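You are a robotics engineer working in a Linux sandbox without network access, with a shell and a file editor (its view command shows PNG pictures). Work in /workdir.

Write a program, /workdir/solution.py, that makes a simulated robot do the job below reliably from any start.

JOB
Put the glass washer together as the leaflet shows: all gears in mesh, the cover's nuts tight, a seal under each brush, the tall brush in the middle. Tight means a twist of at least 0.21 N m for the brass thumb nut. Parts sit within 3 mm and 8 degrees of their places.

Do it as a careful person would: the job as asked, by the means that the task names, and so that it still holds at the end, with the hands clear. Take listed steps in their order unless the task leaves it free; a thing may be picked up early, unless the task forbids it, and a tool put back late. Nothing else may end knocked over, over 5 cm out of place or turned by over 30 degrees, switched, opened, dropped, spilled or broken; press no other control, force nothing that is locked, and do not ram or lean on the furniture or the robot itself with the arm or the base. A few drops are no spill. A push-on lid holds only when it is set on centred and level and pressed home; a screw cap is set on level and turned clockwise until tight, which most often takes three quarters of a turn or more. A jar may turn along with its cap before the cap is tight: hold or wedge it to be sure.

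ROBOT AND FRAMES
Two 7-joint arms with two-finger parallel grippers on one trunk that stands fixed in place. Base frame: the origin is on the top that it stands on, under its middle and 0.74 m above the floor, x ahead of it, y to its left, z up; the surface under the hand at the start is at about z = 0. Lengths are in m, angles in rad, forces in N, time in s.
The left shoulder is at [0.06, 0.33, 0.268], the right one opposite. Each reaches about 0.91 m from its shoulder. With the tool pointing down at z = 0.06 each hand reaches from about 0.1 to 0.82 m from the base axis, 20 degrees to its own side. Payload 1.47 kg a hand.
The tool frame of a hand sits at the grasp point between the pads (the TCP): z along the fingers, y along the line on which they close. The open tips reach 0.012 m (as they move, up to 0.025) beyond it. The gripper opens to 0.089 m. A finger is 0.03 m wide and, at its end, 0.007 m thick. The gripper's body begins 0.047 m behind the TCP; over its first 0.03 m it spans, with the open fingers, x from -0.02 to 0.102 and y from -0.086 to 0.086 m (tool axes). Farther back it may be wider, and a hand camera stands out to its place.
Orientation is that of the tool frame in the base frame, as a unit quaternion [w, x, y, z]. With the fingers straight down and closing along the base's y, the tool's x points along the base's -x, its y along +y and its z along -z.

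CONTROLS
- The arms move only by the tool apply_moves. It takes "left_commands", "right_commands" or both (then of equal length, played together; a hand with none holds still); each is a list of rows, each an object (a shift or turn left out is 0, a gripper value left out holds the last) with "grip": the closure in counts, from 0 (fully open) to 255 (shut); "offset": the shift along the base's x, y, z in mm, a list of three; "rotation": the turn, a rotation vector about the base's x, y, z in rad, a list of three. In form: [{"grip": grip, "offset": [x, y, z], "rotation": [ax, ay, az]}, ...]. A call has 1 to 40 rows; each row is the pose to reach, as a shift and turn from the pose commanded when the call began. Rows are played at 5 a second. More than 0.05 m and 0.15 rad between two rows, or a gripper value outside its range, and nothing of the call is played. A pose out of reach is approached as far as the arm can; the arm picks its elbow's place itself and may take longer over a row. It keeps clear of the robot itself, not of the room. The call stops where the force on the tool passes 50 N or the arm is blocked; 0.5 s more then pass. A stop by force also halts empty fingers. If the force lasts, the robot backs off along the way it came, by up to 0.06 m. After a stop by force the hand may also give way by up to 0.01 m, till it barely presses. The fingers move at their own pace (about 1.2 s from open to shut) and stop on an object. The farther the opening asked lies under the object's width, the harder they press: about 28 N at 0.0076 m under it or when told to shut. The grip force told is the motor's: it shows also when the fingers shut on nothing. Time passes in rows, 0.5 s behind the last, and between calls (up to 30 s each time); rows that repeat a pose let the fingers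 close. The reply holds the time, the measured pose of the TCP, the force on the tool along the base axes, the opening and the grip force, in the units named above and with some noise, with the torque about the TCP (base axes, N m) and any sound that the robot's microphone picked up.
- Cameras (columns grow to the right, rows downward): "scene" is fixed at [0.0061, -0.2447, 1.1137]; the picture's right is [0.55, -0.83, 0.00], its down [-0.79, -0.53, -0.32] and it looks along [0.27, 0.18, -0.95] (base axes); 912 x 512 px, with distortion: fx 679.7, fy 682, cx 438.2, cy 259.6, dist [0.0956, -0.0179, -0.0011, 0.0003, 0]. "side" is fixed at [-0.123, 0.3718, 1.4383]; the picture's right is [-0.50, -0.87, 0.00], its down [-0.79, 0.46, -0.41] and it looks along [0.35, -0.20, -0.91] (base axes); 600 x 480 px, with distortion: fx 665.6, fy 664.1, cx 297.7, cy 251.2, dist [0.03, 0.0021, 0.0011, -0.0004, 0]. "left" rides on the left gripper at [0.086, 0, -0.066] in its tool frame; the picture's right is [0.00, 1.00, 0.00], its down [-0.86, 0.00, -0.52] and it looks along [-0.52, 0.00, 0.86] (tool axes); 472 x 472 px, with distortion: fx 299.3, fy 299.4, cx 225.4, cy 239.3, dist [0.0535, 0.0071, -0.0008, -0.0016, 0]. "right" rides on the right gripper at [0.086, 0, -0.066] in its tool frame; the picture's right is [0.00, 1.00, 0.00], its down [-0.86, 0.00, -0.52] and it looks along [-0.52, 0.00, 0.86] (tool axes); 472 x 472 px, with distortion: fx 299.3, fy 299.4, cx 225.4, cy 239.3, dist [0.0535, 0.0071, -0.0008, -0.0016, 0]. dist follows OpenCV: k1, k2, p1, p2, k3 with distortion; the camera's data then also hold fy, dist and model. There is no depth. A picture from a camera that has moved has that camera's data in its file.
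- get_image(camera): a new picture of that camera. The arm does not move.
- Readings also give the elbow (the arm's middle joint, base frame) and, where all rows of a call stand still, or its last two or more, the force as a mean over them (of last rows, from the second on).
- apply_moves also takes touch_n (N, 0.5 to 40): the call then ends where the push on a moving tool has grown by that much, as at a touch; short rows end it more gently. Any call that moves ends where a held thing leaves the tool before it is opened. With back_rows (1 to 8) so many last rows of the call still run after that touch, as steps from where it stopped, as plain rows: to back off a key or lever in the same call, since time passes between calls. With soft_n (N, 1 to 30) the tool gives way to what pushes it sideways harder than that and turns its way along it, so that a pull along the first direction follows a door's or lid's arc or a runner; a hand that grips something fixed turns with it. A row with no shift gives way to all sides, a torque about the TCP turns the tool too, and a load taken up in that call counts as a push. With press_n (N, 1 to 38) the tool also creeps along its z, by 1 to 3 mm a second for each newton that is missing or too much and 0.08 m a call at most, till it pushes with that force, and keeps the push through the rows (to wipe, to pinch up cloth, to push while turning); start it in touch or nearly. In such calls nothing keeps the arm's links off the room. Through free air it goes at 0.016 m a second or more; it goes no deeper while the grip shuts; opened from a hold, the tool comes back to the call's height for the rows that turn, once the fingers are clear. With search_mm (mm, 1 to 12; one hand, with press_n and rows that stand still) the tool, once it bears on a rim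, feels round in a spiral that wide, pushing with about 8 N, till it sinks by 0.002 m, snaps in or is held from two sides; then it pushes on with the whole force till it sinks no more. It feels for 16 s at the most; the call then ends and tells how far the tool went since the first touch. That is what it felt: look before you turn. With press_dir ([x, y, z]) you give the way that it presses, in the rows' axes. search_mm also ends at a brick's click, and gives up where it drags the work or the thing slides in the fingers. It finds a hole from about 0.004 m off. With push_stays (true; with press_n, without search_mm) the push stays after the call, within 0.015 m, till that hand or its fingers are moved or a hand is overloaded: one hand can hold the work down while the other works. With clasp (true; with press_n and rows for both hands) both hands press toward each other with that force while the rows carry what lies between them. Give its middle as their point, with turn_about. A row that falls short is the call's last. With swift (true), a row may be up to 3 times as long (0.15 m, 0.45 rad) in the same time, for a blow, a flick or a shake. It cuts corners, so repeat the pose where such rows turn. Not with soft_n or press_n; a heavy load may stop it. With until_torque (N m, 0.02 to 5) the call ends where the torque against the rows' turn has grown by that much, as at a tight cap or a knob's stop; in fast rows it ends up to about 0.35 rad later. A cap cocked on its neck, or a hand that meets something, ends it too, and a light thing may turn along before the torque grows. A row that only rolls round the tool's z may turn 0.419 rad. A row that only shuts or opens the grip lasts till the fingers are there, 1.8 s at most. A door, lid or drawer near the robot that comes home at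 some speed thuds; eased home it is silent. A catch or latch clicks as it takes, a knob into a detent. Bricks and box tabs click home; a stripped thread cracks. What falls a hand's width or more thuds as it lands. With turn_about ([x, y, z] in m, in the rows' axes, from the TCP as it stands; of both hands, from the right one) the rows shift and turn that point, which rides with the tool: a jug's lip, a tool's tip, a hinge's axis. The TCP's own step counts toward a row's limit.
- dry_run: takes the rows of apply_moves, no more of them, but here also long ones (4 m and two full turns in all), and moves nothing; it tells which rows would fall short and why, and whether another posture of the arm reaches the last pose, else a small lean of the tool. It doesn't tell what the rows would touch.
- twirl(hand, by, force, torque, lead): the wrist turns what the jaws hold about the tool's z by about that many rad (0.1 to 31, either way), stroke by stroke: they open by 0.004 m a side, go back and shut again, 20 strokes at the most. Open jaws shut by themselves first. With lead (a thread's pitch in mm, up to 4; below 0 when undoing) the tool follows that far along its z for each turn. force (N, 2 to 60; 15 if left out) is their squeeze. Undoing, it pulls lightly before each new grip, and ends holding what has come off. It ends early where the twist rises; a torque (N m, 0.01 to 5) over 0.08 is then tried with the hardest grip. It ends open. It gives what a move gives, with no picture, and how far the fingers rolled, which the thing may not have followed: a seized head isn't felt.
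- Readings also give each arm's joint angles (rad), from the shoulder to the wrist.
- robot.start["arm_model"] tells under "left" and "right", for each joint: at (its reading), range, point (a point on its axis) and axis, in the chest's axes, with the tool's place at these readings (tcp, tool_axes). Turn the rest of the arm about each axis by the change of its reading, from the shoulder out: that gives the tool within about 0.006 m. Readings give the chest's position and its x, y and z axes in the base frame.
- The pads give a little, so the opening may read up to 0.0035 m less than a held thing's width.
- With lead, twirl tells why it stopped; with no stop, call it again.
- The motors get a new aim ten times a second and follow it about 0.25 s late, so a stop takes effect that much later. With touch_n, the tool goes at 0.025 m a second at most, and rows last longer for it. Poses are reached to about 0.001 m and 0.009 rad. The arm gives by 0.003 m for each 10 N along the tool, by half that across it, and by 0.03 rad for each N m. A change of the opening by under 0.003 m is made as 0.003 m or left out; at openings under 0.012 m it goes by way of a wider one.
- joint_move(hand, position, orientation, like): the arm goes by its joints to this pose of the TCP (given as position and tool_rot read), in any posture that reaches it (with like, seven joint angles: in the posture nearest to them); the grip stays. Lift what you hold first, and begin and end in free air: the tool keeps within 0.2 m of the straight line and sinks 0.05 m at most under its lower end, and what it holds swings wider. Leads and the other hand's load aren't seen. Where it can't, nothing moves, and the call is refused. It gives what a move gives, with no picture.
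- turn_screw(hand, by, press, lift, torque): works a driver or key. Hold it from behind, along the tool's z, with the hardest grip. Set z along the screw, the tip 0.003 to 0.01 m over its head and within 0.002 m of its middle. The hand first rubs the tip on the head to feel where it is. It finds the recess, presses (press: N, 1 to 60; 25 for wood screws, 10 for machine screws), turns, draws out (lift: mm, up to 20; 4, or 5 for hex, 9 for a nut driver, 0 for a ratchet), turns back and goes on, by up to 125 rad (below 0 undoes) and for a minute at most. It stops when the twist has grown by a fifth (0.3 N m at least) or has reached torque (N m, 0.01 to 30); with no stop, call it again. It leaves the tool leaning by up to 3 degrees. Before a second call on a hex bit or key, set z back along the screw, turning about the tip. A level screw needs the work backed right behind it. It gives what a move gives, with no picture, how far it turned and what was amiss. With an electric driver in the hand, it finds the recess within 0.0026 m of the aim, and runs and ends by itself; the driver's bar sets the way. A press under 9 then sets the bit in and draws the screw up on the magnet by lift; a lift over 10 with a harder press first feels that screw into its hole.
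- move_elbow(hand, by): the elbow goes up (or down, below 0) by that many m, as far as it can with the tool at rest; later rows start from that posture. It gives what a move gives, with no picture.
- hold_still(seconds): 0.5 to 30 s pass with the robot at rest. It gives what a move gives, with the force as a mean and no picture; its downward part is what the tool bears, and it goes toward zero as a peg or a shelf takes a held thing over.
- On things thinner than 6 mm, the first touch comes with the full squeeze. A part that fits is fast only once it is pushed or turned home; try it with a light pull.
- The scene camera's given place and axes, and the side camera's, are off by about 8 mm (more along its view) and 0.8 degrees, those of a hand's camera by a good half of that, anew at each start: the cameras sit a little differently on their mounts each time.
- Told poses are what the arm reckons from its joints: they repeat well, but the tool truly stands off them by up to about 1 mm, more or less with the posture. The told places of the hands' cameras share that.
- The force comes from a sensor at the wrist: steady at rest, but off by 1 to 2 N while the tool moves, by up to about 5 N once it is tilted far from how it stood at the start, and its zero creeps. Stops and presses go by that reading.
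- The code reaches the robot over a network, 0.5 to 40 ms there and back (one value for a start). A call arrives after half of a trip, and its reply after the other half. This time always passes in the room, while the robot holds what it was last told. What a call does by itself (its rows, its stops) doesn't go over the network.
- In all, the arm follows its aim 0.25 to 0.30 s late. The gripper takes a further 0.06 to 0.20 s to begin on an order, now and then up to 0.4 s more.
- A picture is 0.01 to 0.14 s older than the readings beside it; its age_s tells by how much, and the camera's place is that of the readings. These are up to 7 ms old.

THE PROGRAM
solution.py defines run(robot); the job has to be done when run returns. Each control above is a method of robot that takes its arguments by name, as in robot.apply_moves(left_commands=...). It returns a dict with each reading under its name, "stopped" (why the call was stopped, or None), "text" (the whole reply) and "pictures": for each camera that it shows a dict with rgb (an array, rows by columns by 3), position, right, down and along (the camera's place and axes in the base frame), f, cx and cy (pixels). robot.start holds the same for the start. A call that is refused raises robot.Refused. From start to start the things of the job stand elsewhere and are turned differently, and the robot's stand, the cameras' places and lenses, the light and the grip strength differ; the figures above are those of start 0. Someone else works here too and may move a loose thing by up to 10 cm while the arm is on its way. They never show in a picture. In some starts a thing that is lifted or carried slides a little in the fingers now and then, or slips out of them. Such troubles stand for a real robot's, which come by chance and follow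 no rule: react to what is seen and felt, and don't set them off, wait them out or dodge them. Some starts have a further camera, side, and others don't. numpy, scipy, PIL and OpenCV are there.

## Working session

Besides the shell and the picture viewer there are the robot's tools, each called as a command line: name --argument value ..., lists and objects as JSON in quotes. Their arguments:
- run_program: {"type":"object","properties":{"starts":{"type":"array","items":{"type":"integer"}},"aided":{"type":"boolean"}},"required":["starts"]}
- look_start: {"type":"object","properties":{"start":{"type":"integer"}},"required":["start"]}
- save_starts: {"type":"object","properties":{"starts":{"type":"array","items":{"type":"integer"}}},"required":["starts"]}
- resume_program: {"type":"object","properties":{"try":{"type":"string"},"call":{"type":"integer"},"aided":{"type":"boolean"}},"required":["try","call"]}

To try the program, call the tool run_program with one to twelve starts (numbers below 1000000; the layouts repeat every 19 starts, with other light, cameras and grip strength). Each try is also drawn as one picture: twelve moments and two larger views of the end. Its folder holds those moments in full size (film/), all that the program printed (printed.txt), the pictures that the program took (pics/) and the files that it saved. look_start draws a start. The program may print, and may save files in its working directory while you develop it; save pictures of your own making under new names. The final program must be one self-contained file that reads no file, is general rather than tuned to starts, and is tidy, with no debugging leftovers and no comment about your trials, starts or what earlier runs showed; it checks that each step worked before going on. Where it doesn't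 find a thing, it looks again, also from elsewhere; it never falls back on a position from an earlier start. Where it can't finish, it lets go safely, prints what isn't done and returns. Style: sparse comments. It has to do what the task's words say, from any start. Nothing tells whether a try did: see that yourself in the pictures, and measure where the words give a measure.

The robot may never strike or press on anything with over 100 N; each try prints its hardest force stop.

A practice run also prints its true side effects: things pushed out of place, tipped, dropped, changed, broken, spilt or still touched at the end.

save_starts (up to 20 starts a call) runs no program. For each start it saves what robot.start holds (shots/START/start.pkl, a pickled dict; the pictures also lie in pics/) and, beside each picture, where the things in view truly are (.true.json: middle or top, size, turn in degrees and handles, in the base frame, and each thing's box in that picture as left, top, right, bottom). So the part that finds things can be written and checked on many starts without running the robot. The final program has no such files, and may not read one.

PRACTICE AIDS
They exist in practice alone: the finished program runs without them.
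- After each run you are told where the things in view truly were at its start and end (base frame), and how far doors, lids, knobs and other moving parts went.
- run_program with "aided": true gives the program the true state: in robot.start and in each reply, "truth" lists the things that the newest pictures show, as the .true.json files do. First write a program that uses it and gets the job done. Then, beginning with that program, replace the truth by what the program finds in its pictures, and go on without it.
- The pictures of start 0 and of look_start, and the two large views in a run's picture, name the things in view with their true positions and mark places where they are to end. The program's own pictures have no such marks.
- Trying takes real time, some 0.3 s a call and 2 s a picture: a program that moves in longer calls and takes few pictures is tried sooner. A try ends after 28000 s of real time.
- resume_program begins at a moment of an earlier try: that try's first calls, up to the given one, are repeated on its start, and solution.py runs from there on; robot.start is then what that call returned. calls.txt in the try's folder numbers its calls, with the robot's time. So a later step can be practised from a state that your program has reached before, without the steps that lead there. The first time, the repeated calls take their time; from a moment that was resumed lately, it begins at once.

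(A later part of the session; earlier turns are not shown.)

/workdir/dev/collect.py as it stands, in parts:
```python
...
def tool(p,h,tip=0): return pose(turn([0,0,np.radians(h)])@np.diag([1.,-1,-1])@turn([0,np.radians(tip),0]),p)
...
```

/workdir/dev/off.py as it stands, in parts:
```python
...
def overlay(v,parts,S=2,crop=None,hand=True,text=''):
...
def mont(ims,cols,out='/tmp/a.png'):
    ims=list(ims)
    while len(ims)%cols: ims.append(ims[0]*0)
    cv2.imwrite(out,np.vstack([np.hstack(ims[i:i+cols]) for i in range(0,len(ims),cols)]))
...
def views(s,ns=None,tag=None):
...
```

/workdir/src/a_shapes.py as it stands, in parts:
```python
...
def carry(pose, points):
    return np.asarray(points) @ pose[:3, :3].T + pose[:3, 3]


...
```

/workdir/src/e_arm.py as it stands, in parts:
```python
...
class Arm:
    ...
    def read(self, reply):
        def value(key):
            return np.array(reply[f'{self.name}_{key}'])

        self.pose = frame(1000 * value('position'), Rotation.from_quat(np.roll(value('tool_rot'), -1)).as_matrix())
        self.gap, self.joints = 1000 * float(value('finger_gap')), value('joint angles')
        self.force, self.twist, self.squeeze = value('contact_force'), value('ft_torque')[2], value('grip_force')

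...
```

```bash
cd /workdir
for s in 39 42 43 44 45 52 53; do echo == $s; grep -E "SEALEXP" runs/013_start$s/log.txt | sed -E 's/ +/ /g; s/SEALEXP//; s/True/T/g; s/False/F/g'| head -14; grep NUTEXP runs/013_start$s/log.txt | awk '{printf "%s/%s:%s(%s,%s>%s) ",$3,$5,substr($7,1,1),$9,$11,$13} END{print $15}'; done; grep -h -B1 TWIRL runs/013_start{39,44}/log.txt | sed -E 's/ q \[.*\] st//' | cut -c1-260
```

```text
== 39
  k 4 first T ok F home 107.7 rel -59 gap 15.6 [164.5 163.3 164. ]
  k 0 first F ok F home 107.7 rel -59 gap 16.8 [161.7 161.7 161.8]
  k 1 first F ok F home 107.7 rel -59 gap 16.3 [167.9 162.5 162.3 162.1]
  k 2 first F ok F home 107.7 rel -59 gap 18.9 [163. 161.7 161. ]
  k 0 first T ok F home 107.7 rel -59 gap 16.1 [162.3 161.2 161.7]
  k 1 first F ok F home 107.7 rel -59 gap 16.8 [167.9 161.6 161.9 161.4]
  k 2 first F ok F home 107.7 rel -59 gap 18.4 [164.5 161.3 160.6]
  k 1 first T ok F home 107.7 rel -59 gap 15.2 [167.8 161.9 161.9 162.1]
  k 2 first F ok F home 107.7 rel -59 gap 18.4 [163.6 161.5 160.7]
  k 2 first T ok F home 107.7 rel -59 gap 18.9 [162.2 161. 160.6]
  k 4 first T ok F home 107.7 rel -59 gap 15.6 [162.1 161. 161.4]
  k 0 first F ok F home 107.7 rel -59 gap 15.2 [161.9 162. 161.9]
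  k 1 first F ok F home 107.7 rel -59 gap 15.2 [167.6 162.1 161.7 161.8]
  k 2 first F ok F home 107.7 rel -59 gap 17.9 [165.1 161.3 160.8]
2/0.24:T(0.0,0.01>-0.08) 2/0.28:T(0.0,0.02>-0.05) 2/0.33:T(0.01,-0.03>-0.08) 8/0.28:T(0.0,-0.01>-0.09) 8/0.33:T(0.0,0.03>-0.07) 8/0.4:F(-0.01,-0.01>0.29) 20/0.4:F(0.0,0.07>0.11) 22.7
== 42
  k 1 first T ok F home 107.7 rel 13 gap 14.7 [166.9 165.9 165.1 164.7]
  k 2 first F ok F home 107.7 rel 13 gap 16.0 [165.1 164.3 163.5]
  k 2 first T ok F home 107.7 rel -54 gap 17.6 [163. 160.2 145.5]
  k 3 first F ok T home 107.7 rel -54 gap 15.7 [ -0.4 -0.4 -0.3 -0.1 -0.1 -0.2 -1.1 -7. 108.9]
  k 3 first T ok T home 123.7 rel 9 gap 17.3 [ -1.2 -6.3 -12.5 -17.9 -23.6 -24.4 -19.3 -19.5 124.8]
  k 4 first T ok T home 107.7 rel -33 gap 16.0 [156.4 154.4 108.4]
  k 0 first T ok F home 107.7 rel 10 gap 15.4 [165.6 165.2 164.7]
  k 1 first F ok F home 107.7 rel 10 gap 15.4 [165.2 164.3 164. 163.8]
  k 2 first F ok F home 107.7 rel 10 gap 16.3 [163.8 163.3 162.5]
  k 1 first T ok T home 107.7 rel 45 gap 16.6 [159.9 146.7 108.3]
  k 2 first T ok F home 107.7 rel 26 gap 16.6 [164.5 163.9 162.5]
  k 3 first T ok T home 107.7 rel 54 gap 17.9 [ -0.3 -0.1 -4. -6.2 -11.5 -14.8 -15.1 -15.3 107.8]
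2/0.24:T(0.01,0.0>-0.19) 2/0.28:T(0.01,-0.02>-0.12) 2/0.33:T(0.01,0.11>-0.25) 8/0.28:T(0.01,0.09>0.04) 8/0.33:T(0.01,0.06>0.05) 8/0.4:F(0.01,0.06>0.45) 20/0.4:T(0.0,0.15>0.28) 25.5
== 43
  k 2 first T ok F home 107.7 rel -6 gap 16.6 [157.3 155. 127.7]
  k 3 first F ok T home 107.7 rel -6 gap 15.8 [ -0.4 -0.6 -0.7 -0.5 -0.7 -0.6 -0.6 -0.8 108.2]
  k 4 first T ok F home 123.7 rel -50 gap 14.8 [163.9 163.2 162.9]
  k 0 first F ok F home 123.7 rel -50 gap 15.1 [162.9 162.8 162.6]
  k 1 first F ok F home 123.7 rel -50 gap 15.5 [167.8 162.3 162.5 162.5]
  k 2 first F ok F home 123.7 rel -50 gap 17.3 [165.4 161.9 161.4]
  k 0 first T ok F home 123.7 rel -50 gap 15.5 [161.9 164. 162.1]
  k 1 first F ok T home 123.7 rel -50 gap 14.8 [166.8 155.9 124.2]
  k 1 first T ok F home 107.7 rel 30 gap 15.1 [163.6 162.5 161.6 160.8]
  k 2 first F ok F home 107.7 rel 31 gap 15.8 [160.9 160. 146.3]
  k 3 first F ok T home 107.7 rel 31 gap 15.1 [ -0.9 -0.7 -0.6 -5.2 -9.9 -16.6 -21.1 -21.2 108.2]
  k 2 first T ok F home 107.7 rel -13 gap 17.6 [164. 163.4 162.8]
  k 3 first T ok T home 107.7 rel -48 gap 17.6 [ -0.7 -4.4 -8.7 -14.9 -18.4 -23.6 -24.3 -23.8 107.8]
  k 4 first T ok T home 107.7 rel -21 gap 15.5 [107.8]
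2/0.24:T(-0.01,-0.19>-0.22) 2/0.28:T(-0.02,-0.09>-0.09) 2/0.33:T(-0.01,-0.19>-0.14) 8/0.28:T(-0.02,-0.14>-0.29) 8/0.33:T(-0.02,-0.14>-0.35) 8/0.4:T(-0.03,-0.1>-0.44) 20/0.4:F(-0.02,0.08>-0.12) 28.4
== 44
  k 4 first T ok F home 107.7 rel 19 gap 12.0 [166.7 166.7 166.3]
  k 0 first F ok F home 107.7 rel 19 gap 14.7 [165.9 165.7 165.6]
  k 1 first F ok F home 107.7 rel 19 gap 14.7 [166.8 165.5 165.4 165.4]
  k 2 first F ok F home 107.7 rel 19 gap 16.0 [165.7 165.1 165. ]
  k 0 first T ok F home 107.7 rel 39 gap 16.0 [158.5 158.2 157.7]
  k 1 first F ok T home 107.7 rel 39 gap 14.1 [159.6 107.9]
  k 1 first T ok F home 123.7 rel 8 gap 14.5 [167.9 166.3 166. 166. ]
  k 2 first F ok F home 123.7 rel 8 gap 14.7 [166. 166. 166.]
  k 2 first T ok T home 123.7 rel 38 gap 16.4 [154.7 151. 124.1]
  k 4 first T ok T home 107.7 rel 27 gap 13.7 [144.8 108. ]
  k 0 first T ok F home 107.7 rel 7 gap 13.2 [163.8 163.5 163.1]
  k 1 first F ok F home 107.7 rel 7 gap 14.7 [163.7 162.7 162.4 162.1]
  k 2 first F ok F home 107.7 rel 7 gap 15.5 [162.1 161.3 159.9]
  k 3 first F ok T home 107.7 rel 7 gap 14.7 [-14.4 -17.5 -17.1 -17.8 -18.4 -18.1 -18. -18. 107.9]
2/0.24:T(0.0,0.1>-0.12) 2/0.28:T(0.01,0.06>-0.18) 2/0.33:T(0.01,0.08>-0.13) 8/0.28:T(0.0,0.05>0.11) 8/0.33:F(-0.01,0.08>0.26) 8/0.4:F(0.0,0.07>0.32) 20/0.4:F(0.02,0.09>0.09) 22.3
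== 45
  k 4 first T ok T home 107.7 rel 11 gap 15.2 [108.2]
  k 0 first T ok F home 123.7 rel 10 gap 14.4 [165. 164.4 163.8]
  k 1 first F ok F home 123.7 rel 10 gap 14.8 [164.1 163.2 162.8 162.4]
  k 2 first F ok F home 123.7 rel 11 gap 15.6 [162.6 162. 160.4]
  k 3 first F ok T home 123.7 rel 11 gap 14.8 [-16.5 -21.4 -19. -19.6 -20.1 -20.3 -20.3 -20.5 124.5]
  k 1 first T ok T home 107.7 rel 19 gap 16.4 [159.6 104. ]
  k 2 first T ok T home 107.7 rel -10 gap 16.4 [156.1 133.6 107.9]
2/0.24:F(0.0,0.01>0.0) 2/0.28:F(-0.01,0.01>0.01) 2/0.33:F(-0.01,0.0>0.01) 8/0.28:F(0.0,0.0>-0.02) 8/0.33:F(-0.01,-0.01>0.0) 8/0.4:T(0.0,-0.01>-0.33) 20/0.4:F(-0.01,0.14>0.26) 27.7
== 52
  k 4 first T ok F home 107.7 rel 40 gap 15.1 [161.7 161.7 161.5]
  k 0 first F ok F home 107.7 rel 40 gap 14.8 [161.6 161.6 161.5]
  k 1 first F ok F home 107.7 rel 40 gap 15.7 [165.7 162.9 162.7 162.6]
  k 2 first F ok F home 107.7 rel 39 gap 16.7 [161.1 160.7 160.4]
  k 0 first T ok F home 107.7 rel 40 gap 14.8 [160.7 160.5 160.7]
  k 1 first F ok F home 107.7 rel 40 gap 14.8 [159.8 156.8 156.6 156.3]
  k 2 first F ok F home 107.7 rel 40 gap 16.0 [156.2 155.8 143.4]
  k 3 first F ok T home 107.7 rel 40 gap 14.8 [ -0.4 -0.8 -0.5 -0.6 -4.3 -9.7 -16.3 -19.3 108.2]
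  k 1 first T ok T home 123.7 rel -1 gap 15.7 [161.4 124.2]
  k 2 first T ok F home 107.7 rel 6 gap 16.0 [163.2 162.1 137.8]
  k 3 first T ok T home 107.7 rel 28 gap 16.7 [ -0.9 -0.9 -0.6 -0.7 -0.7 -0.8 -0.6 -0.7 108.3]
  k 4 first T ok F home 107.7 rel 4 gap 16.0 [164.6 164.3 163.8]
  k 0 first F ok F home 107.7 rel 4 gap 15.1 [163.9 163.4 163.2]
  k 1 first F ok T home 107.7 rel 4 gap 15.1 [163.2 108.5]
2/0.24:T(-0.01,-0.03>-0.08) 2/0.28:T(0.0,-0.03>-0.23) 2/0.33:T(-0.01,0.04>-0.1) 8/0.28:T(-0.01,0.02>-0.37) 8/0.33:T(-0.01,0.06>-0.01) 8/0.4:T(0.0,0.08>-0.05) 20/0.4:T(0.0,0.08>0.17) 27.6
== 53
  k 2 first T ok F home 107.7 rel 2 gap 18.4 [166.8 165.5 164.5]
  k 4 first T ok F home 107.7 rel -66 gap 15.2 [163. 162.9 162.8]
  k 0 first F ok F home 107.7 rel -66 gap 16.8 [162.5 162. 162. ]
  k 1 first F ok F home 107.7 rel -66 gap 16.4 [168. 162.5 162.1 162.3]
  k 2 first F ok F home 107.7 rel -66 gap 18.8 [165.5 161.8 161. ]
  k 0 first T ok F home 107.7 rel -66 gap 15.6 [161.9 161.9 162. ]
  k 1 first F ok F home 107.7 rel -66 gap 16.0 [167.1 162.1 162. 161.9]
  k 2 first F ok F home 107.7 rel -66 gap 17.6 [165.2 161.1 160.9]
  k 1 first T ok F home 107.7 rel -66 gap 15.6 [167. 161.8 161.7 161.6]
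  k 2 first F ok F home 107.7 rel -66 gap 18.0 [166. 161. 160.5]
  k 2 first T ok F home 107.7 rel -66 gap 18.4 [165.8 160.9 160.3]
2/0.24:T(0.0,0.07>-0.07) 2/0.28:T(0.0,0.02>-0.07) 2/0.33:T(0.0,0.05>-0.24) 8/0.28:T(0.01,-0.02>-0.05) 8/0.33:T(0.0,0.08>-0.36) 8/0.4:T(0.0,0.08>-0.3) 20/0.4:F(0.0,0.14>0.24) 27.7
247 408.2 (1089) r fit/tighten [208.1  54.2 101.1] h67.4/-0.3 gap 39.1 g 0.0 F [-0.1 -0.4  0.3] M 0.000 0 the twist at the wrist rose to the torque asked for {'fingers rolled': 0.0, 'strokes': 2}
  TWIRL 0.25 the twist at the wrist rose to the torque asked for 0.07, -0.01, 0.0] | right_finger_gap: 0.0391 | right_grip_force: 0.0 | right_joint angles: [0.618, 0.019, 0.585, 2.426, -0.016, 0.707, 0.038] | right_elbow: [0.0828, -0.278, 0.56] | chest positio
248 415.6 (1128) r fit/tighten [207.9  54.4 101.4] h10.3/-0.2 gap 39.6 g 0.1 F [ 0.3 -0.2  0.1] M 0.000 0  {'fingers rolled': 0.995, 'strokes': 1}
  TWIRL 0.32 None .1] | right_mean force: [0.43, -0.25, -0.13] | right_ft_torque: [0.05, 0.05, 0.0] | right_finger_gap: 0.0396 | right_grip_force: 0.1 | right_joint angles: [0.63, 0.019, 0.572, 2.426, -0.012, 0.707, 1.031] | right_elbow: [0.0828, -0.278, 0.56]
--
272 444.8 (1199) r fit/tighten [296.4  47.6 101.1] h50.9/0.5 gap 39.7 g 0.1 F [-0.2 -1.   0.1] M 0.010 0 the twist at the wrist rose to the torque asked for {'fingers rolled': 0.017, 'strokes': 2}
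  TWIRL 0.25 the twist at the wrist rose to the torque asked for 6, -0.03, 0.01] | right_finger_gap: 0.0397 | right_grip_force: 0.1 | right_joint angles: [0.611, 0.117, 0.403, 2.314, -0.072, 0.714, 0.176] | right_elbow: [0.1151, -0.2661, 0.5531] | chest positi
273 456.6 (1251) r fit/tighten [296.6  47.5 100.1] h51.2/0.5 gap 39.9 g 0.2 F [-0.5 -0.3  0.3] M 0.010 0 the twist at the wrist rose to the torque asked for {'fingers rolled': 0.0, 'strokes': 2}
  TWIRL 0.32 the twist at the wrist rose to the torque asked for [0.05, -0.1, 0.01] | right_finger_gap: 0.0399 | right_grip_force: 0.2 | right_joint angles: [0.609, 0.119, 0.405, 2.314, -0.075, 0.71, 0.173] | right_elbow: [0.1158, -0.2661, 0.5528] | chest posi
```

```bash
cd /workdir; cat > /tmp/t2.py <<'E'
exec(open('/workdir/dev/off.py').read())
ims=[]
for s,ks in ((39,(0,2)),(42,(0,3)),(44,(0,5)),(53,(0,1)),(43,(1,)),(52,(0,)),(45,(0,))):
    V=[v for v in views(s).values() if v.tag=='fit']
    for k in ks:
        v=V[k];ims.append(overlay(v,[],3,(carry(v.tool,(0,0,26)),340),hand=False,text=f'{s} {v.n} z{v.tool[2,3]:.1f}'))
mont(ims,4)
E
python /tmp/t2.py
```

```text
(no output)
```

View /tmp/a.png

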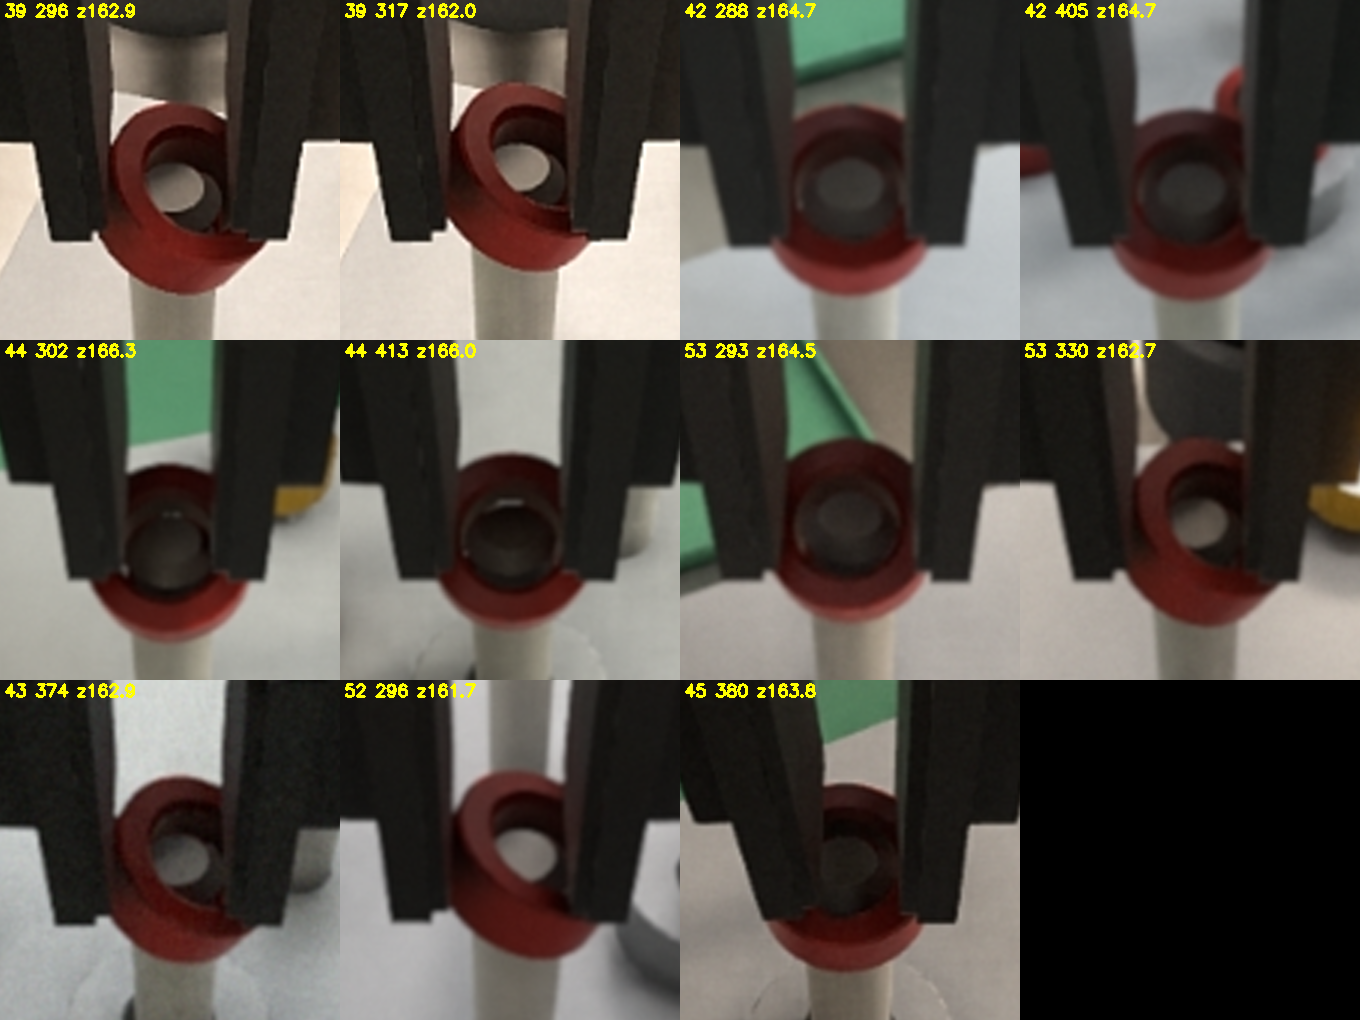

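```bash
cd /workdir && wc -l src/*.py && cat src/f_job.py
```

```text
  242 src/a_shapes.py
  239 src/b_vision.py
  140 src/c_find.py
   58 src/d_bench.py
  227 src/e_arm.py
  429 src/f_job.py
   43 src/z_debug.py
 1378 total


# ---------------------------------------------------------------- the job

TIGHT = 0.28  # N m, a third more than is asked
FORK = 18.5   # an opening that straddles a shaft
HEADINGS = np.arange(-180, 180, 5)


@dataclass(eq=False)
class Seat:
    """A place on the base, with the heights that a part's underside passes on its way there."""
    kind: Kind
    spot: tuple
    hover: float
    entry: float
    rest: float
    home: float
    guide: Kind = None
    part: Part = None

    @property
    def pose(self):
        return upright(*self.spot, self.home)


def leaflet(base):
    """The seats in the order of assembly."""
    deck, boss = RIM + PLATE, RIM + BOSS
    corners = sorted((p for p in PINS if any(p)), key=lambda p: carry(base.pose, (*p, 0))[1])
    low, high = deck + SEAL.height, boss + SEAL.height
    return ([Seat(PINION, DRIVE_PIN, 105, DRIVE_PIN_TOP, FLOOR, FLOOR)]
            + [Seat(GEAR, p, 110, PIN_TOP, FLOOR, FLOOR) for p in PINS]
            + [Seat(COVER, (0, 0), 155, SHAFT_TOP, RIM, RIM)]
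            + [Seat(NUT, p, 115, STUD_TOP, STUD_TOP - 8.5, deck + 1.3, STUD) for p in STUDS]
            + [Seat(SEAL, p, 165, SHAFT_TOP, SHAFT_TOP - 13, deck if any(p) else boss, SHAFT) for p in PINS]
            + [Seat(SHORT_BRUSH, p, 170, SHAFT_TOP, low, low, SHAFT) for p in corners]
            + [Seat(TALL_BRUSH, (0, 0), low + SHORT_BRUSH.height + 15, SHAFT_TOP, high, high, SHAFT)])


def grasp_pose(kind, pose, heading, lean):
    tool, slant = tool_pose((0, 0, 0), heading, lean), np.sin(np.radians(lean))
    tip = fingertip(kind.width)
    on_axis = tool[:3, :3] @ (-14 * slant, 0, tip - min(kind.height - kind.hold, 30) / 2)
    tool[:3, 3] = pose[:3, 3] + (-on_axis[0], -on_axis[1], kind.hold + 14 * abs(slant) - tip * tool[2, 2])
    return tool


class Job:
    def __init__(self, robot):
        self.bench = Bench()
        self.arms = [Arm(robot, name, self.bench) for name in ('left', 'right')]
        self.busy = None
        self.to_do = []

    def run(self):
        for step, arm in product((self.duck, self.park), self.arms):
            self.persist(step, arm)
        self.persist(self.get_bearings)
        self.to_do = leaflet(self.bench.base)
        while self.to_do:
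            self.persist(self.fit, self.to_do[0])
            self.to_do.pop(0)

    def persist(self, step, *arguments):
        for attempt in range(7):
            try:
                if attempt and self.to_do:
                    self.recover()
                return step(*arguments)
            except Trouble as trouble:
                print(f'Setback: {trouble}')
        raise Trouble('too many setbacks')

    def fit(self, seat):
        if not seat.part:
            self.put_on(seat)
        if seat.kind is NUT:
            self.tighten(seat)
        if seat.kind is SEAL:
            self.push_home(seat)

    # ---- getting about

    def duck(self, arm):
        """Takes the hand down from under the shelf, and the elbow in."""
        goal = spun(arm.aim, 10 * arm.joints[6])
        goal[:3, 3] = np.clip(goal[:3, 3], (330, -370, 215), (430, 370, 215))
        free = np.arange(7) != 2
        arm.swing(arm.solve(arm.joints[None] * np.where(free, 1, .5), goal[None], 12, free)[0][0], goal)

    def park(self, arm):
        y = max(330, arm.side * self.bench.base.position[1] + 340) if self.bench.base else 330
        arm.travel(tool_pose((390, arm.side * min(y, self.bench.extent(arm.side) - 130), 230), 0))

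    def use(self, arm):
        if self.busy not in (None, arm):
            self.park(self.busy)
        self.busy = arm
        return arm

    def nearer_arm(self, position):
        return self.arms[int(position[1] < 0)]

    def easiest(self, arm, tools, discs, rise=0, without=None):
        """The cheapest of some tool poses: its cost and index."""
        tools = np.array(tools)
        costs = self.bench.crowding(tools, discs, 7, without)
        short = [group[costs[group].argmin()] for group in np.array_split(np.arange(len(tools)), min(len(tools), 12))]
        costs = costs[short] + arm.postures(tools[short], [rise])[1]
        return costs.min(), short[costs.argmin()]

    # ---- looking

    def overview(self, y, x=360, lean=25):
        arm = self.use(self.nearer_arm((x, y)))
        arm.travel(tool_pose((x, y, 275 + lean), 0, lean), WIDE)
        view = arm.look()
        if arm.mount is MOUNT:
            view.mount = arm.mount = calibrate([view])[0]
        return view

    def get_bearings(self):
        bench, stations = self.bench, (320, 110, -320, -110)
        views = [self.overview(y) for y in stations]
        bench.trays = find_trays(views)
        found = find(BASE, views, [], bench.support, 1)
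        found = found or find(BASE, [self.overview(y, 440) for y in stations], [], bench.support, 1)
        if not found:
            raise Trouble('the base is not in sight')
        bench.base = found[0]
        close_views = [view for arm in self.arms[::-1] for view in self.circle_base(self.use(arm))]
        for view in views:
            view.mount = self.nearer_arm(view.tool[:3, 3]).mount
        self.survey(views + close_views)
        covers = [part for part in bench.loose if part.kind is COVER]
        if not covers:
            raise Trouble('the cover is not in sight')
        bench.mark_leaflet(covers[0])

    def circle_base(self, arm):
        base, views = self.bench.base, []
        for turned, lean, gap in ((130, 0, WIDE), (45, 20, 70), (-45, 20, 50), (-130, 0, 30)):
            heading = azimuth(base.position - arm.shoulder) + turned
            arm.travel(tool_pose(base.position + 220 * UP - 15 * toward(heading), heading, lean), gap)
            views.append(arm.look())
            base.pose, share = measure(views[-1], base, [], 8)
            if share < .5:
                raise Trouble('the base is not where it was')
        ends = carry(base.pose, np.multiply((*DRIVE_PIN, DRIVE_PIN_TOP), [(1, 1, 1), (-1, -1, 1)]))
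        glints = sum(sample(cv2.dilate(cv2.morphologyEx(view.channels['glint'], cv2.MORPH_TOPHAT, np.ones((15, 15))),
                                       np.ones((7, 7))), view.project(ends)) for view in views)
        base.pose = spun(base.pose, 180 * glints.argmax())
        arm.mount, base.pose = calibrate(views, base)
        for view in views:
            view.mount = arm.mount
        return views

    def take_stock(self, views):
        """Strikes off the loose parts that are gone, and looks for those that are missing."""
        bench = self.bench
        for part in list(bench.loose):
            others = [other for other in bench.parts() if other is not part]
            _, share, shown = sighting(part, views[-1:], [views[-1].layers(others)], others, 4)
            if shown > .9 and share < .45:
                bench.loose.remove(part)
        for kind in LOOSE_KINDS:
            if bench.missing(kind):
                bench.loose += find(kind, views, bench.parts(), bench.support, bench.missing(kind))

    def survey(self, views=(), near=None):
        """Looks from more and more places, till all parts are found."""
        bench, views = self.bench, list(views)
        across = np.linspace(bench.extent(1) - 190, 190 - bench.extent(-1), 6)
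        stations = [(y, x, lean) for x, lean in ((290, 0), (360, 25), (470, 25)) for y in across]
        if near is not None:
            stations.sort(key=lambda s: np.hypot(s[0] - near[1], s[1] + 4 * s[2] - 90 - near[0]))
        if views:
            self.take_stock(views)
        for station in stations:
            if views and not any(map(bench.missing, LOOSE_KINDS)):
                break
            views.append(self.overview(*station))
            self.take_stock(views[-3:])

    def sight_seat(self, view, seat, load):
        """Where a seat is now."""
        bench = self.bench
        others = bench.assembly() + bench.loose + [Part(load.kind, view.tool @ load.pose)]
        if seat.guide:
            guide = Part(seat.guide, bench.base.pose @ upright(*seat.spot))
            pose, share = measure(view, guide, [p for p in others if p.kind is not GEAR or apart(p.pose, guide.pose) > 9], 3)
            if share > .5:
                return at_height(pose, seat.home)
        elif seat.kind is not COVER:
            pose, share = measure(view, bench.base, others, 1.5)
            if share < .5:
                raise Trouble('the base is not where it was')
            return pose @ seat.pose
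        return bench.base.pose @ seat.pose

    # ---- handling

    def plan_grasp(self, arm, part, seat):
        """The cost, heading and lean of the best way to take a part to a seat."""
        kind, plans = part.kind, []
        discs, goal = hand_discs(kind.opening), self.bench.base.pose @ seat.pose
        headings = azimuth(part.pose[:, 0]) + {PINION: HEADINGS[::9] + 22.5, COVER: HEADINGS[::18]}.get(kind, HEADINGS)
        for lean in (0, -15, 15, -30, 30, 40):
            penalty = abs(lean) / (8 if kind.height > 50 else 1)
            if plans and min(plans)[0] < penalty + 2:
                break
            there, best = self.easiest(arm, [grasp_pose(kind, part.pose, h, lean) for h in headings], discs,
                                       seat.hover, part)
            here, _ = self.easiest(arm, [grasp_pose(kind, goal, h, lean) for h in HEADINGS],
                                   hand_discs(kind.width + 8), seat.hover - seat.home)
            plans.append((there + here + penalty, headings[best] - azimuth(part.pose[:, 0]), lean))
        return min(plans)

    def choose(self, seat):
        parts = sorted((part for part in self.bench.loose if part.kind is seat.kind), key=lambda p: p.position[1])
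        options = []
        for across, part in product((1, -1), parts):
            if all(cost > (8 if across > 0 else 35) for cost, *_ in options):
                arm = self.nearer_arm(across * part.position)
                options.append((*self.plan_grasp(arm, part, seat), arm, part))
        if not options:
            raise Trouble(f'no {seat.kind.name} is in sight')
        cost, *choice = min(options, key=lambda option: option[0])
        if cost > 50:
            raise Trouble(f'no {seat.kind.name} is within reach')
        return choice

    def take(self, seat):
        bench, kind = self.bench, seat.kind
        turned, lean, arm, part = self.choose(seat)

        def grasp():
            return grasp_pose(kind, part.pose, azimuth(part.pose[:, 0]) + turned, lean)

        above = kind.height - kind.hold + 30
        self.use(arm).travel(raised(grasp(), above), kind.opening, above)
        part.pose, share = measure(arm.look(), part, bench.parts(), 6)
        bench.loose.remove(part)
        if share < .5:
            raise Trouble(f'the {kind.name} is not where it was seen')
        arm.settle(raised(grasp(), above - 5), (0, 0, 20))
        if arm.lower(grasp()[2, 3], 5, 5) > grasp()[2, 3] + 2.5:
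            raise Trouble(f'the fingers met something at the {kind.name}')
        arm.grip(20 if kind is SEAL else 0)
        if abs(arm.gap - kind.width) > 6.5 or arm.squeeze < .8:
            raise Trouble(f'the fingers missed the {kind.name}')
        arm.load = Part(kind, inverse(arm.pose) @ part.pose)
        arm.load.pose[1, 3] = 0
        if kind not in (SHORT_BRUSH, TALL_BRUSH):
            bench.vacated.append(part.pose)
        arm.rise(45, step=10)
        return arm

    def check_load(self, arm, view):
        load = arm.load
        lever = max(length(load.position) - 15, load.kind.radius)
        slid_down = measure_held(view, load, (0, 10, 3000 / lever), (.05, 5, 3))
        anyhow = measure_held(view, load, (5, 16, 8000 / lever), (3, 8, 200))
        pose, share = slid_down if slid_down[1] > anyhow[1] - .12 else anyhow
        if share < .5:
            raise Trouble(f'the {load.kind.name} is not in the hand as it should be')
        load.pose = pose

    def insert(self, arm, seat):
        """Brings the load down on its pin, stud or shaft till it rests; gives its pose at home."""
        kind, place = seat.kind, self.bench.base.pose @ seat.pose

        def goal(spin, z):
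            return at_height(spun(place, spin), z) @ inverse(arm.load.pose)

        def press():
            return arm.lower(goal(spin, seat.rest - 7)[2, 3], 25 if kind is SEAL else 11) - goal(spin, 0)[2, 3]

        spins = (0, 180) if kind is COVER else HEADINGS
        spin = spins[self.easiest(arm, [goal(s, seat.home) for s in spins], hand_discs(arm.gap + 8),
                                  seat.hover - seat.home)[1]]
        arm.travel(goal(spin, seat.hover), dip=seat.hover - seat.home)
        for _ in range(3):
            view = arm.look()
            self.check_load(arm, view)
            place = self.sight_seat(view, seat, arm.load)
            arm.settle(goal(spin, seat.entry + 7), arm.load.position)
            z = press()
            if z > seat.entry - 4.5 and kind is not SEAL:
                arm.feel_for_hole()
                z = press()
            for wiggle in (7, -14):
                if kind is GEAR and seat.rest + 6 < z < seat.rest + 18:
                    arm.line(spun(raised(arm.aim, 2), wiggle))
                    z = press()
            if z < seat.rest + 2 and (z > seat.rest - 4 or kind is SEAL):
                return spun(place, spin)
            arm.rise(seat.hover - z, step=10)
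        raise Trouble(f'the {kind.name} does not go on')

    def put_on(self, seat):
        arm, kind = self.take(seat), seat.kind
        place = self.insert(arm, seat)
        arm.load = None
        arm.grip(kind.width + 8)
        seat.part = Part(kind, inverse(self.bench.base.pose) @ place)
        self.bench.fitted.append(seat.part)
        arm.rise(max(kind.height, seat.entry - seat.rest + 7) - kind.hold + 10, step=15)

    def feel(self, seat, force):
        """Presses on a nut or seal with forked fingers; gives how far above home it then is."""
        arm, top = self.busy, seat.kind.height + fingertip(FORK)
        home = raised(self.bench.base.pose @ seat.part.pose, top)
        if apart(arm.aim, home) < 4 and arm.aim[2, 2] < -.997 and arm.aim[2, 3] > seat.rest + top:
            arm.settle(at_height(tool_pose(home[:3, 3], heading_of(arm.aim)), seat.entry + top), (0, 0, 20))
        else:
            tools = [tool_pose(home[:3, 3], heading) for heading in HEADINGS]
            _, best, arm = min(((*self.easiest(one, tools, hand_discs(36), 60), one) for one in self.arms),
                               key=lambda option: option[0] - 3 * (option[2] is self.busy))
            self.use(arm).travel(at_height(tools[best], seat.entry + top), dip=seat.entry - seat.home)
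        arm.grip(FORK)
        excess = arm.lower(home[2, 3] - 4 - .3 * force, force, 5) - home[2, 3]
        if excess < -4:
            self.bench.fitted.remove(seat.part)
            seat.part = None
            raise Trouble(f'the {seat.kind.name} is not on its seat')
        return excess

    def push_home(self, seat):
        excess = self.feel(seat, 36)
        self.busy.rise(seat.entry - seat.home - excess + 5, step=20)
        if excess > 1.5:
            raise Trouble('the seal does not go home')

    def stroke(self, arm, lowest):
        """How far the hand may roll to either side of where it is."""
        ends = []
        for way in (1, -1):
            joints, costs = arm.joints[None], []
            for angle in range(0, 131, 10):
                tool = spun(arm.aim, way * angle)
                joints = arm.solve(joints, tool[None], 2)[0]
                costs.append(arm.strain(joints)[0] + self.bench.crowding(at_height(tool, lowest)[None], hand_discs(36), 5)[0])
            ends.append(way * 10 * (np.cumprod(np.array(costs) < costs[0] + 3).sum() - 1))
        return ends

    def screw_down(self, arm, lowest):
        """Turns the nut between the fingers clockwise, stroke by stroke; tells whether it got tight."""
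        def roll(by, step, sink=0, **options):
            shares = np.linspace(0, 1, int(abs(by) / step) + 2)[1:]
            return arm.follow([raised(spun(arm.aim, by * s), -sink * s) for s in shares], **options)

        middle = heading_of(arm.aim)
        first, last = self.stroke(arm, lowest)
        for _ in range(25):
            roll(first - wrap(heading_of(arm.aim) - middle), 23)
            slack = arm.twist
            arm.grip(NUT.width - 4)
            if abs(arm.gap - NUT.width) > 3.5 or arm.squeeze < 5:
                raise Trouble('the fingers missed the nut')
            if roll(last - first, 12, min(THREAD * (first - last) / 360, arm.aim[2, 3] - lowest), until_torque=.08):
                arm.grip(0)
                for _ in range(15):
                    roll(-2, 3)
                    if arm.twist - slack > TIGHT:
                        return True
            arm.grip(NUT.width + 8)
        return False

    def tighten(self, seat):
        excess = self.feel(seat, 4)
        arm, lowest = self.busy, seat.home + NUT.hold + fingertip(NUT.width)
        arm.rise(4)
        arm.grip(NUT.width + 8)
        arm.lower(lowest + excess, 5, 5)
        tight = self.screw_down(arm, lowest)
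        arm.grip(NUT.width + 8)
        arm.rise(25, step=15)
        excess = self.feel(seat, 4)
        arm.rise(20)
        if not tight or excess > 1.5:
            raise Trouble('the nut does not get tight')

    # ---- setbacks

    def set_down(self, arm):
        """Stands the load where another part stood before."""
        bench, load = self.bench, arm.load
        discs = arm.discs()
        places = sorted(bench.vacated, key=lambda at: bench.crowding(
            raised(at, 15)[None], np.array([(0, 0, 0, load.kind.radius)]), 30)[0] + apart(at, arm.pose) / 100)
        spins = (0, 180) if load.kind is COVER else HEADINGS
        tools = [spun(places[0], spin) @ inverse(load.pose) for spin in spins]
        tool = tools[self.easiest(arm, tools, discs, 40)[1]]
        arm.travel(raised(tool, 40), dip=40)
        arm.lower(tool[2, 3] - 10, 5)
        bench.loose.append(Part(load.kind, tool @ load.pose))

    def let_go(self):
        arm = self.busy
        if arm.load and arm.gap > 5 and arm.squeeze > .8:
            self.set_down(arm)
        arm.load = None
        if arm.squeeze > .8:
            arm.grip(min(arm.gap + 10, WIDE))
        arm.rise(np.clip(210 - arm.aim[2, 3], 15, 110), step=20)

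    def recover(self):
        near = self.busy.pose[:3, 3]
        self.let_go()
        self.survey(near=near)

    def stand_clear(self):
        if self.busy:
            self.let_go()
            self.park(self.busy)


def run(robot):
    job = Job(robot)
    try:
        job.run()
    except Trouble:
        print('Not done:', ', '.join(seat.kind.name for seat in job.to_do) or 'any of the assembly')
    try:
        job.stand_clear()
    except Trouble as trouble:
        print(f'The hands are not clear: {trouble}')
```

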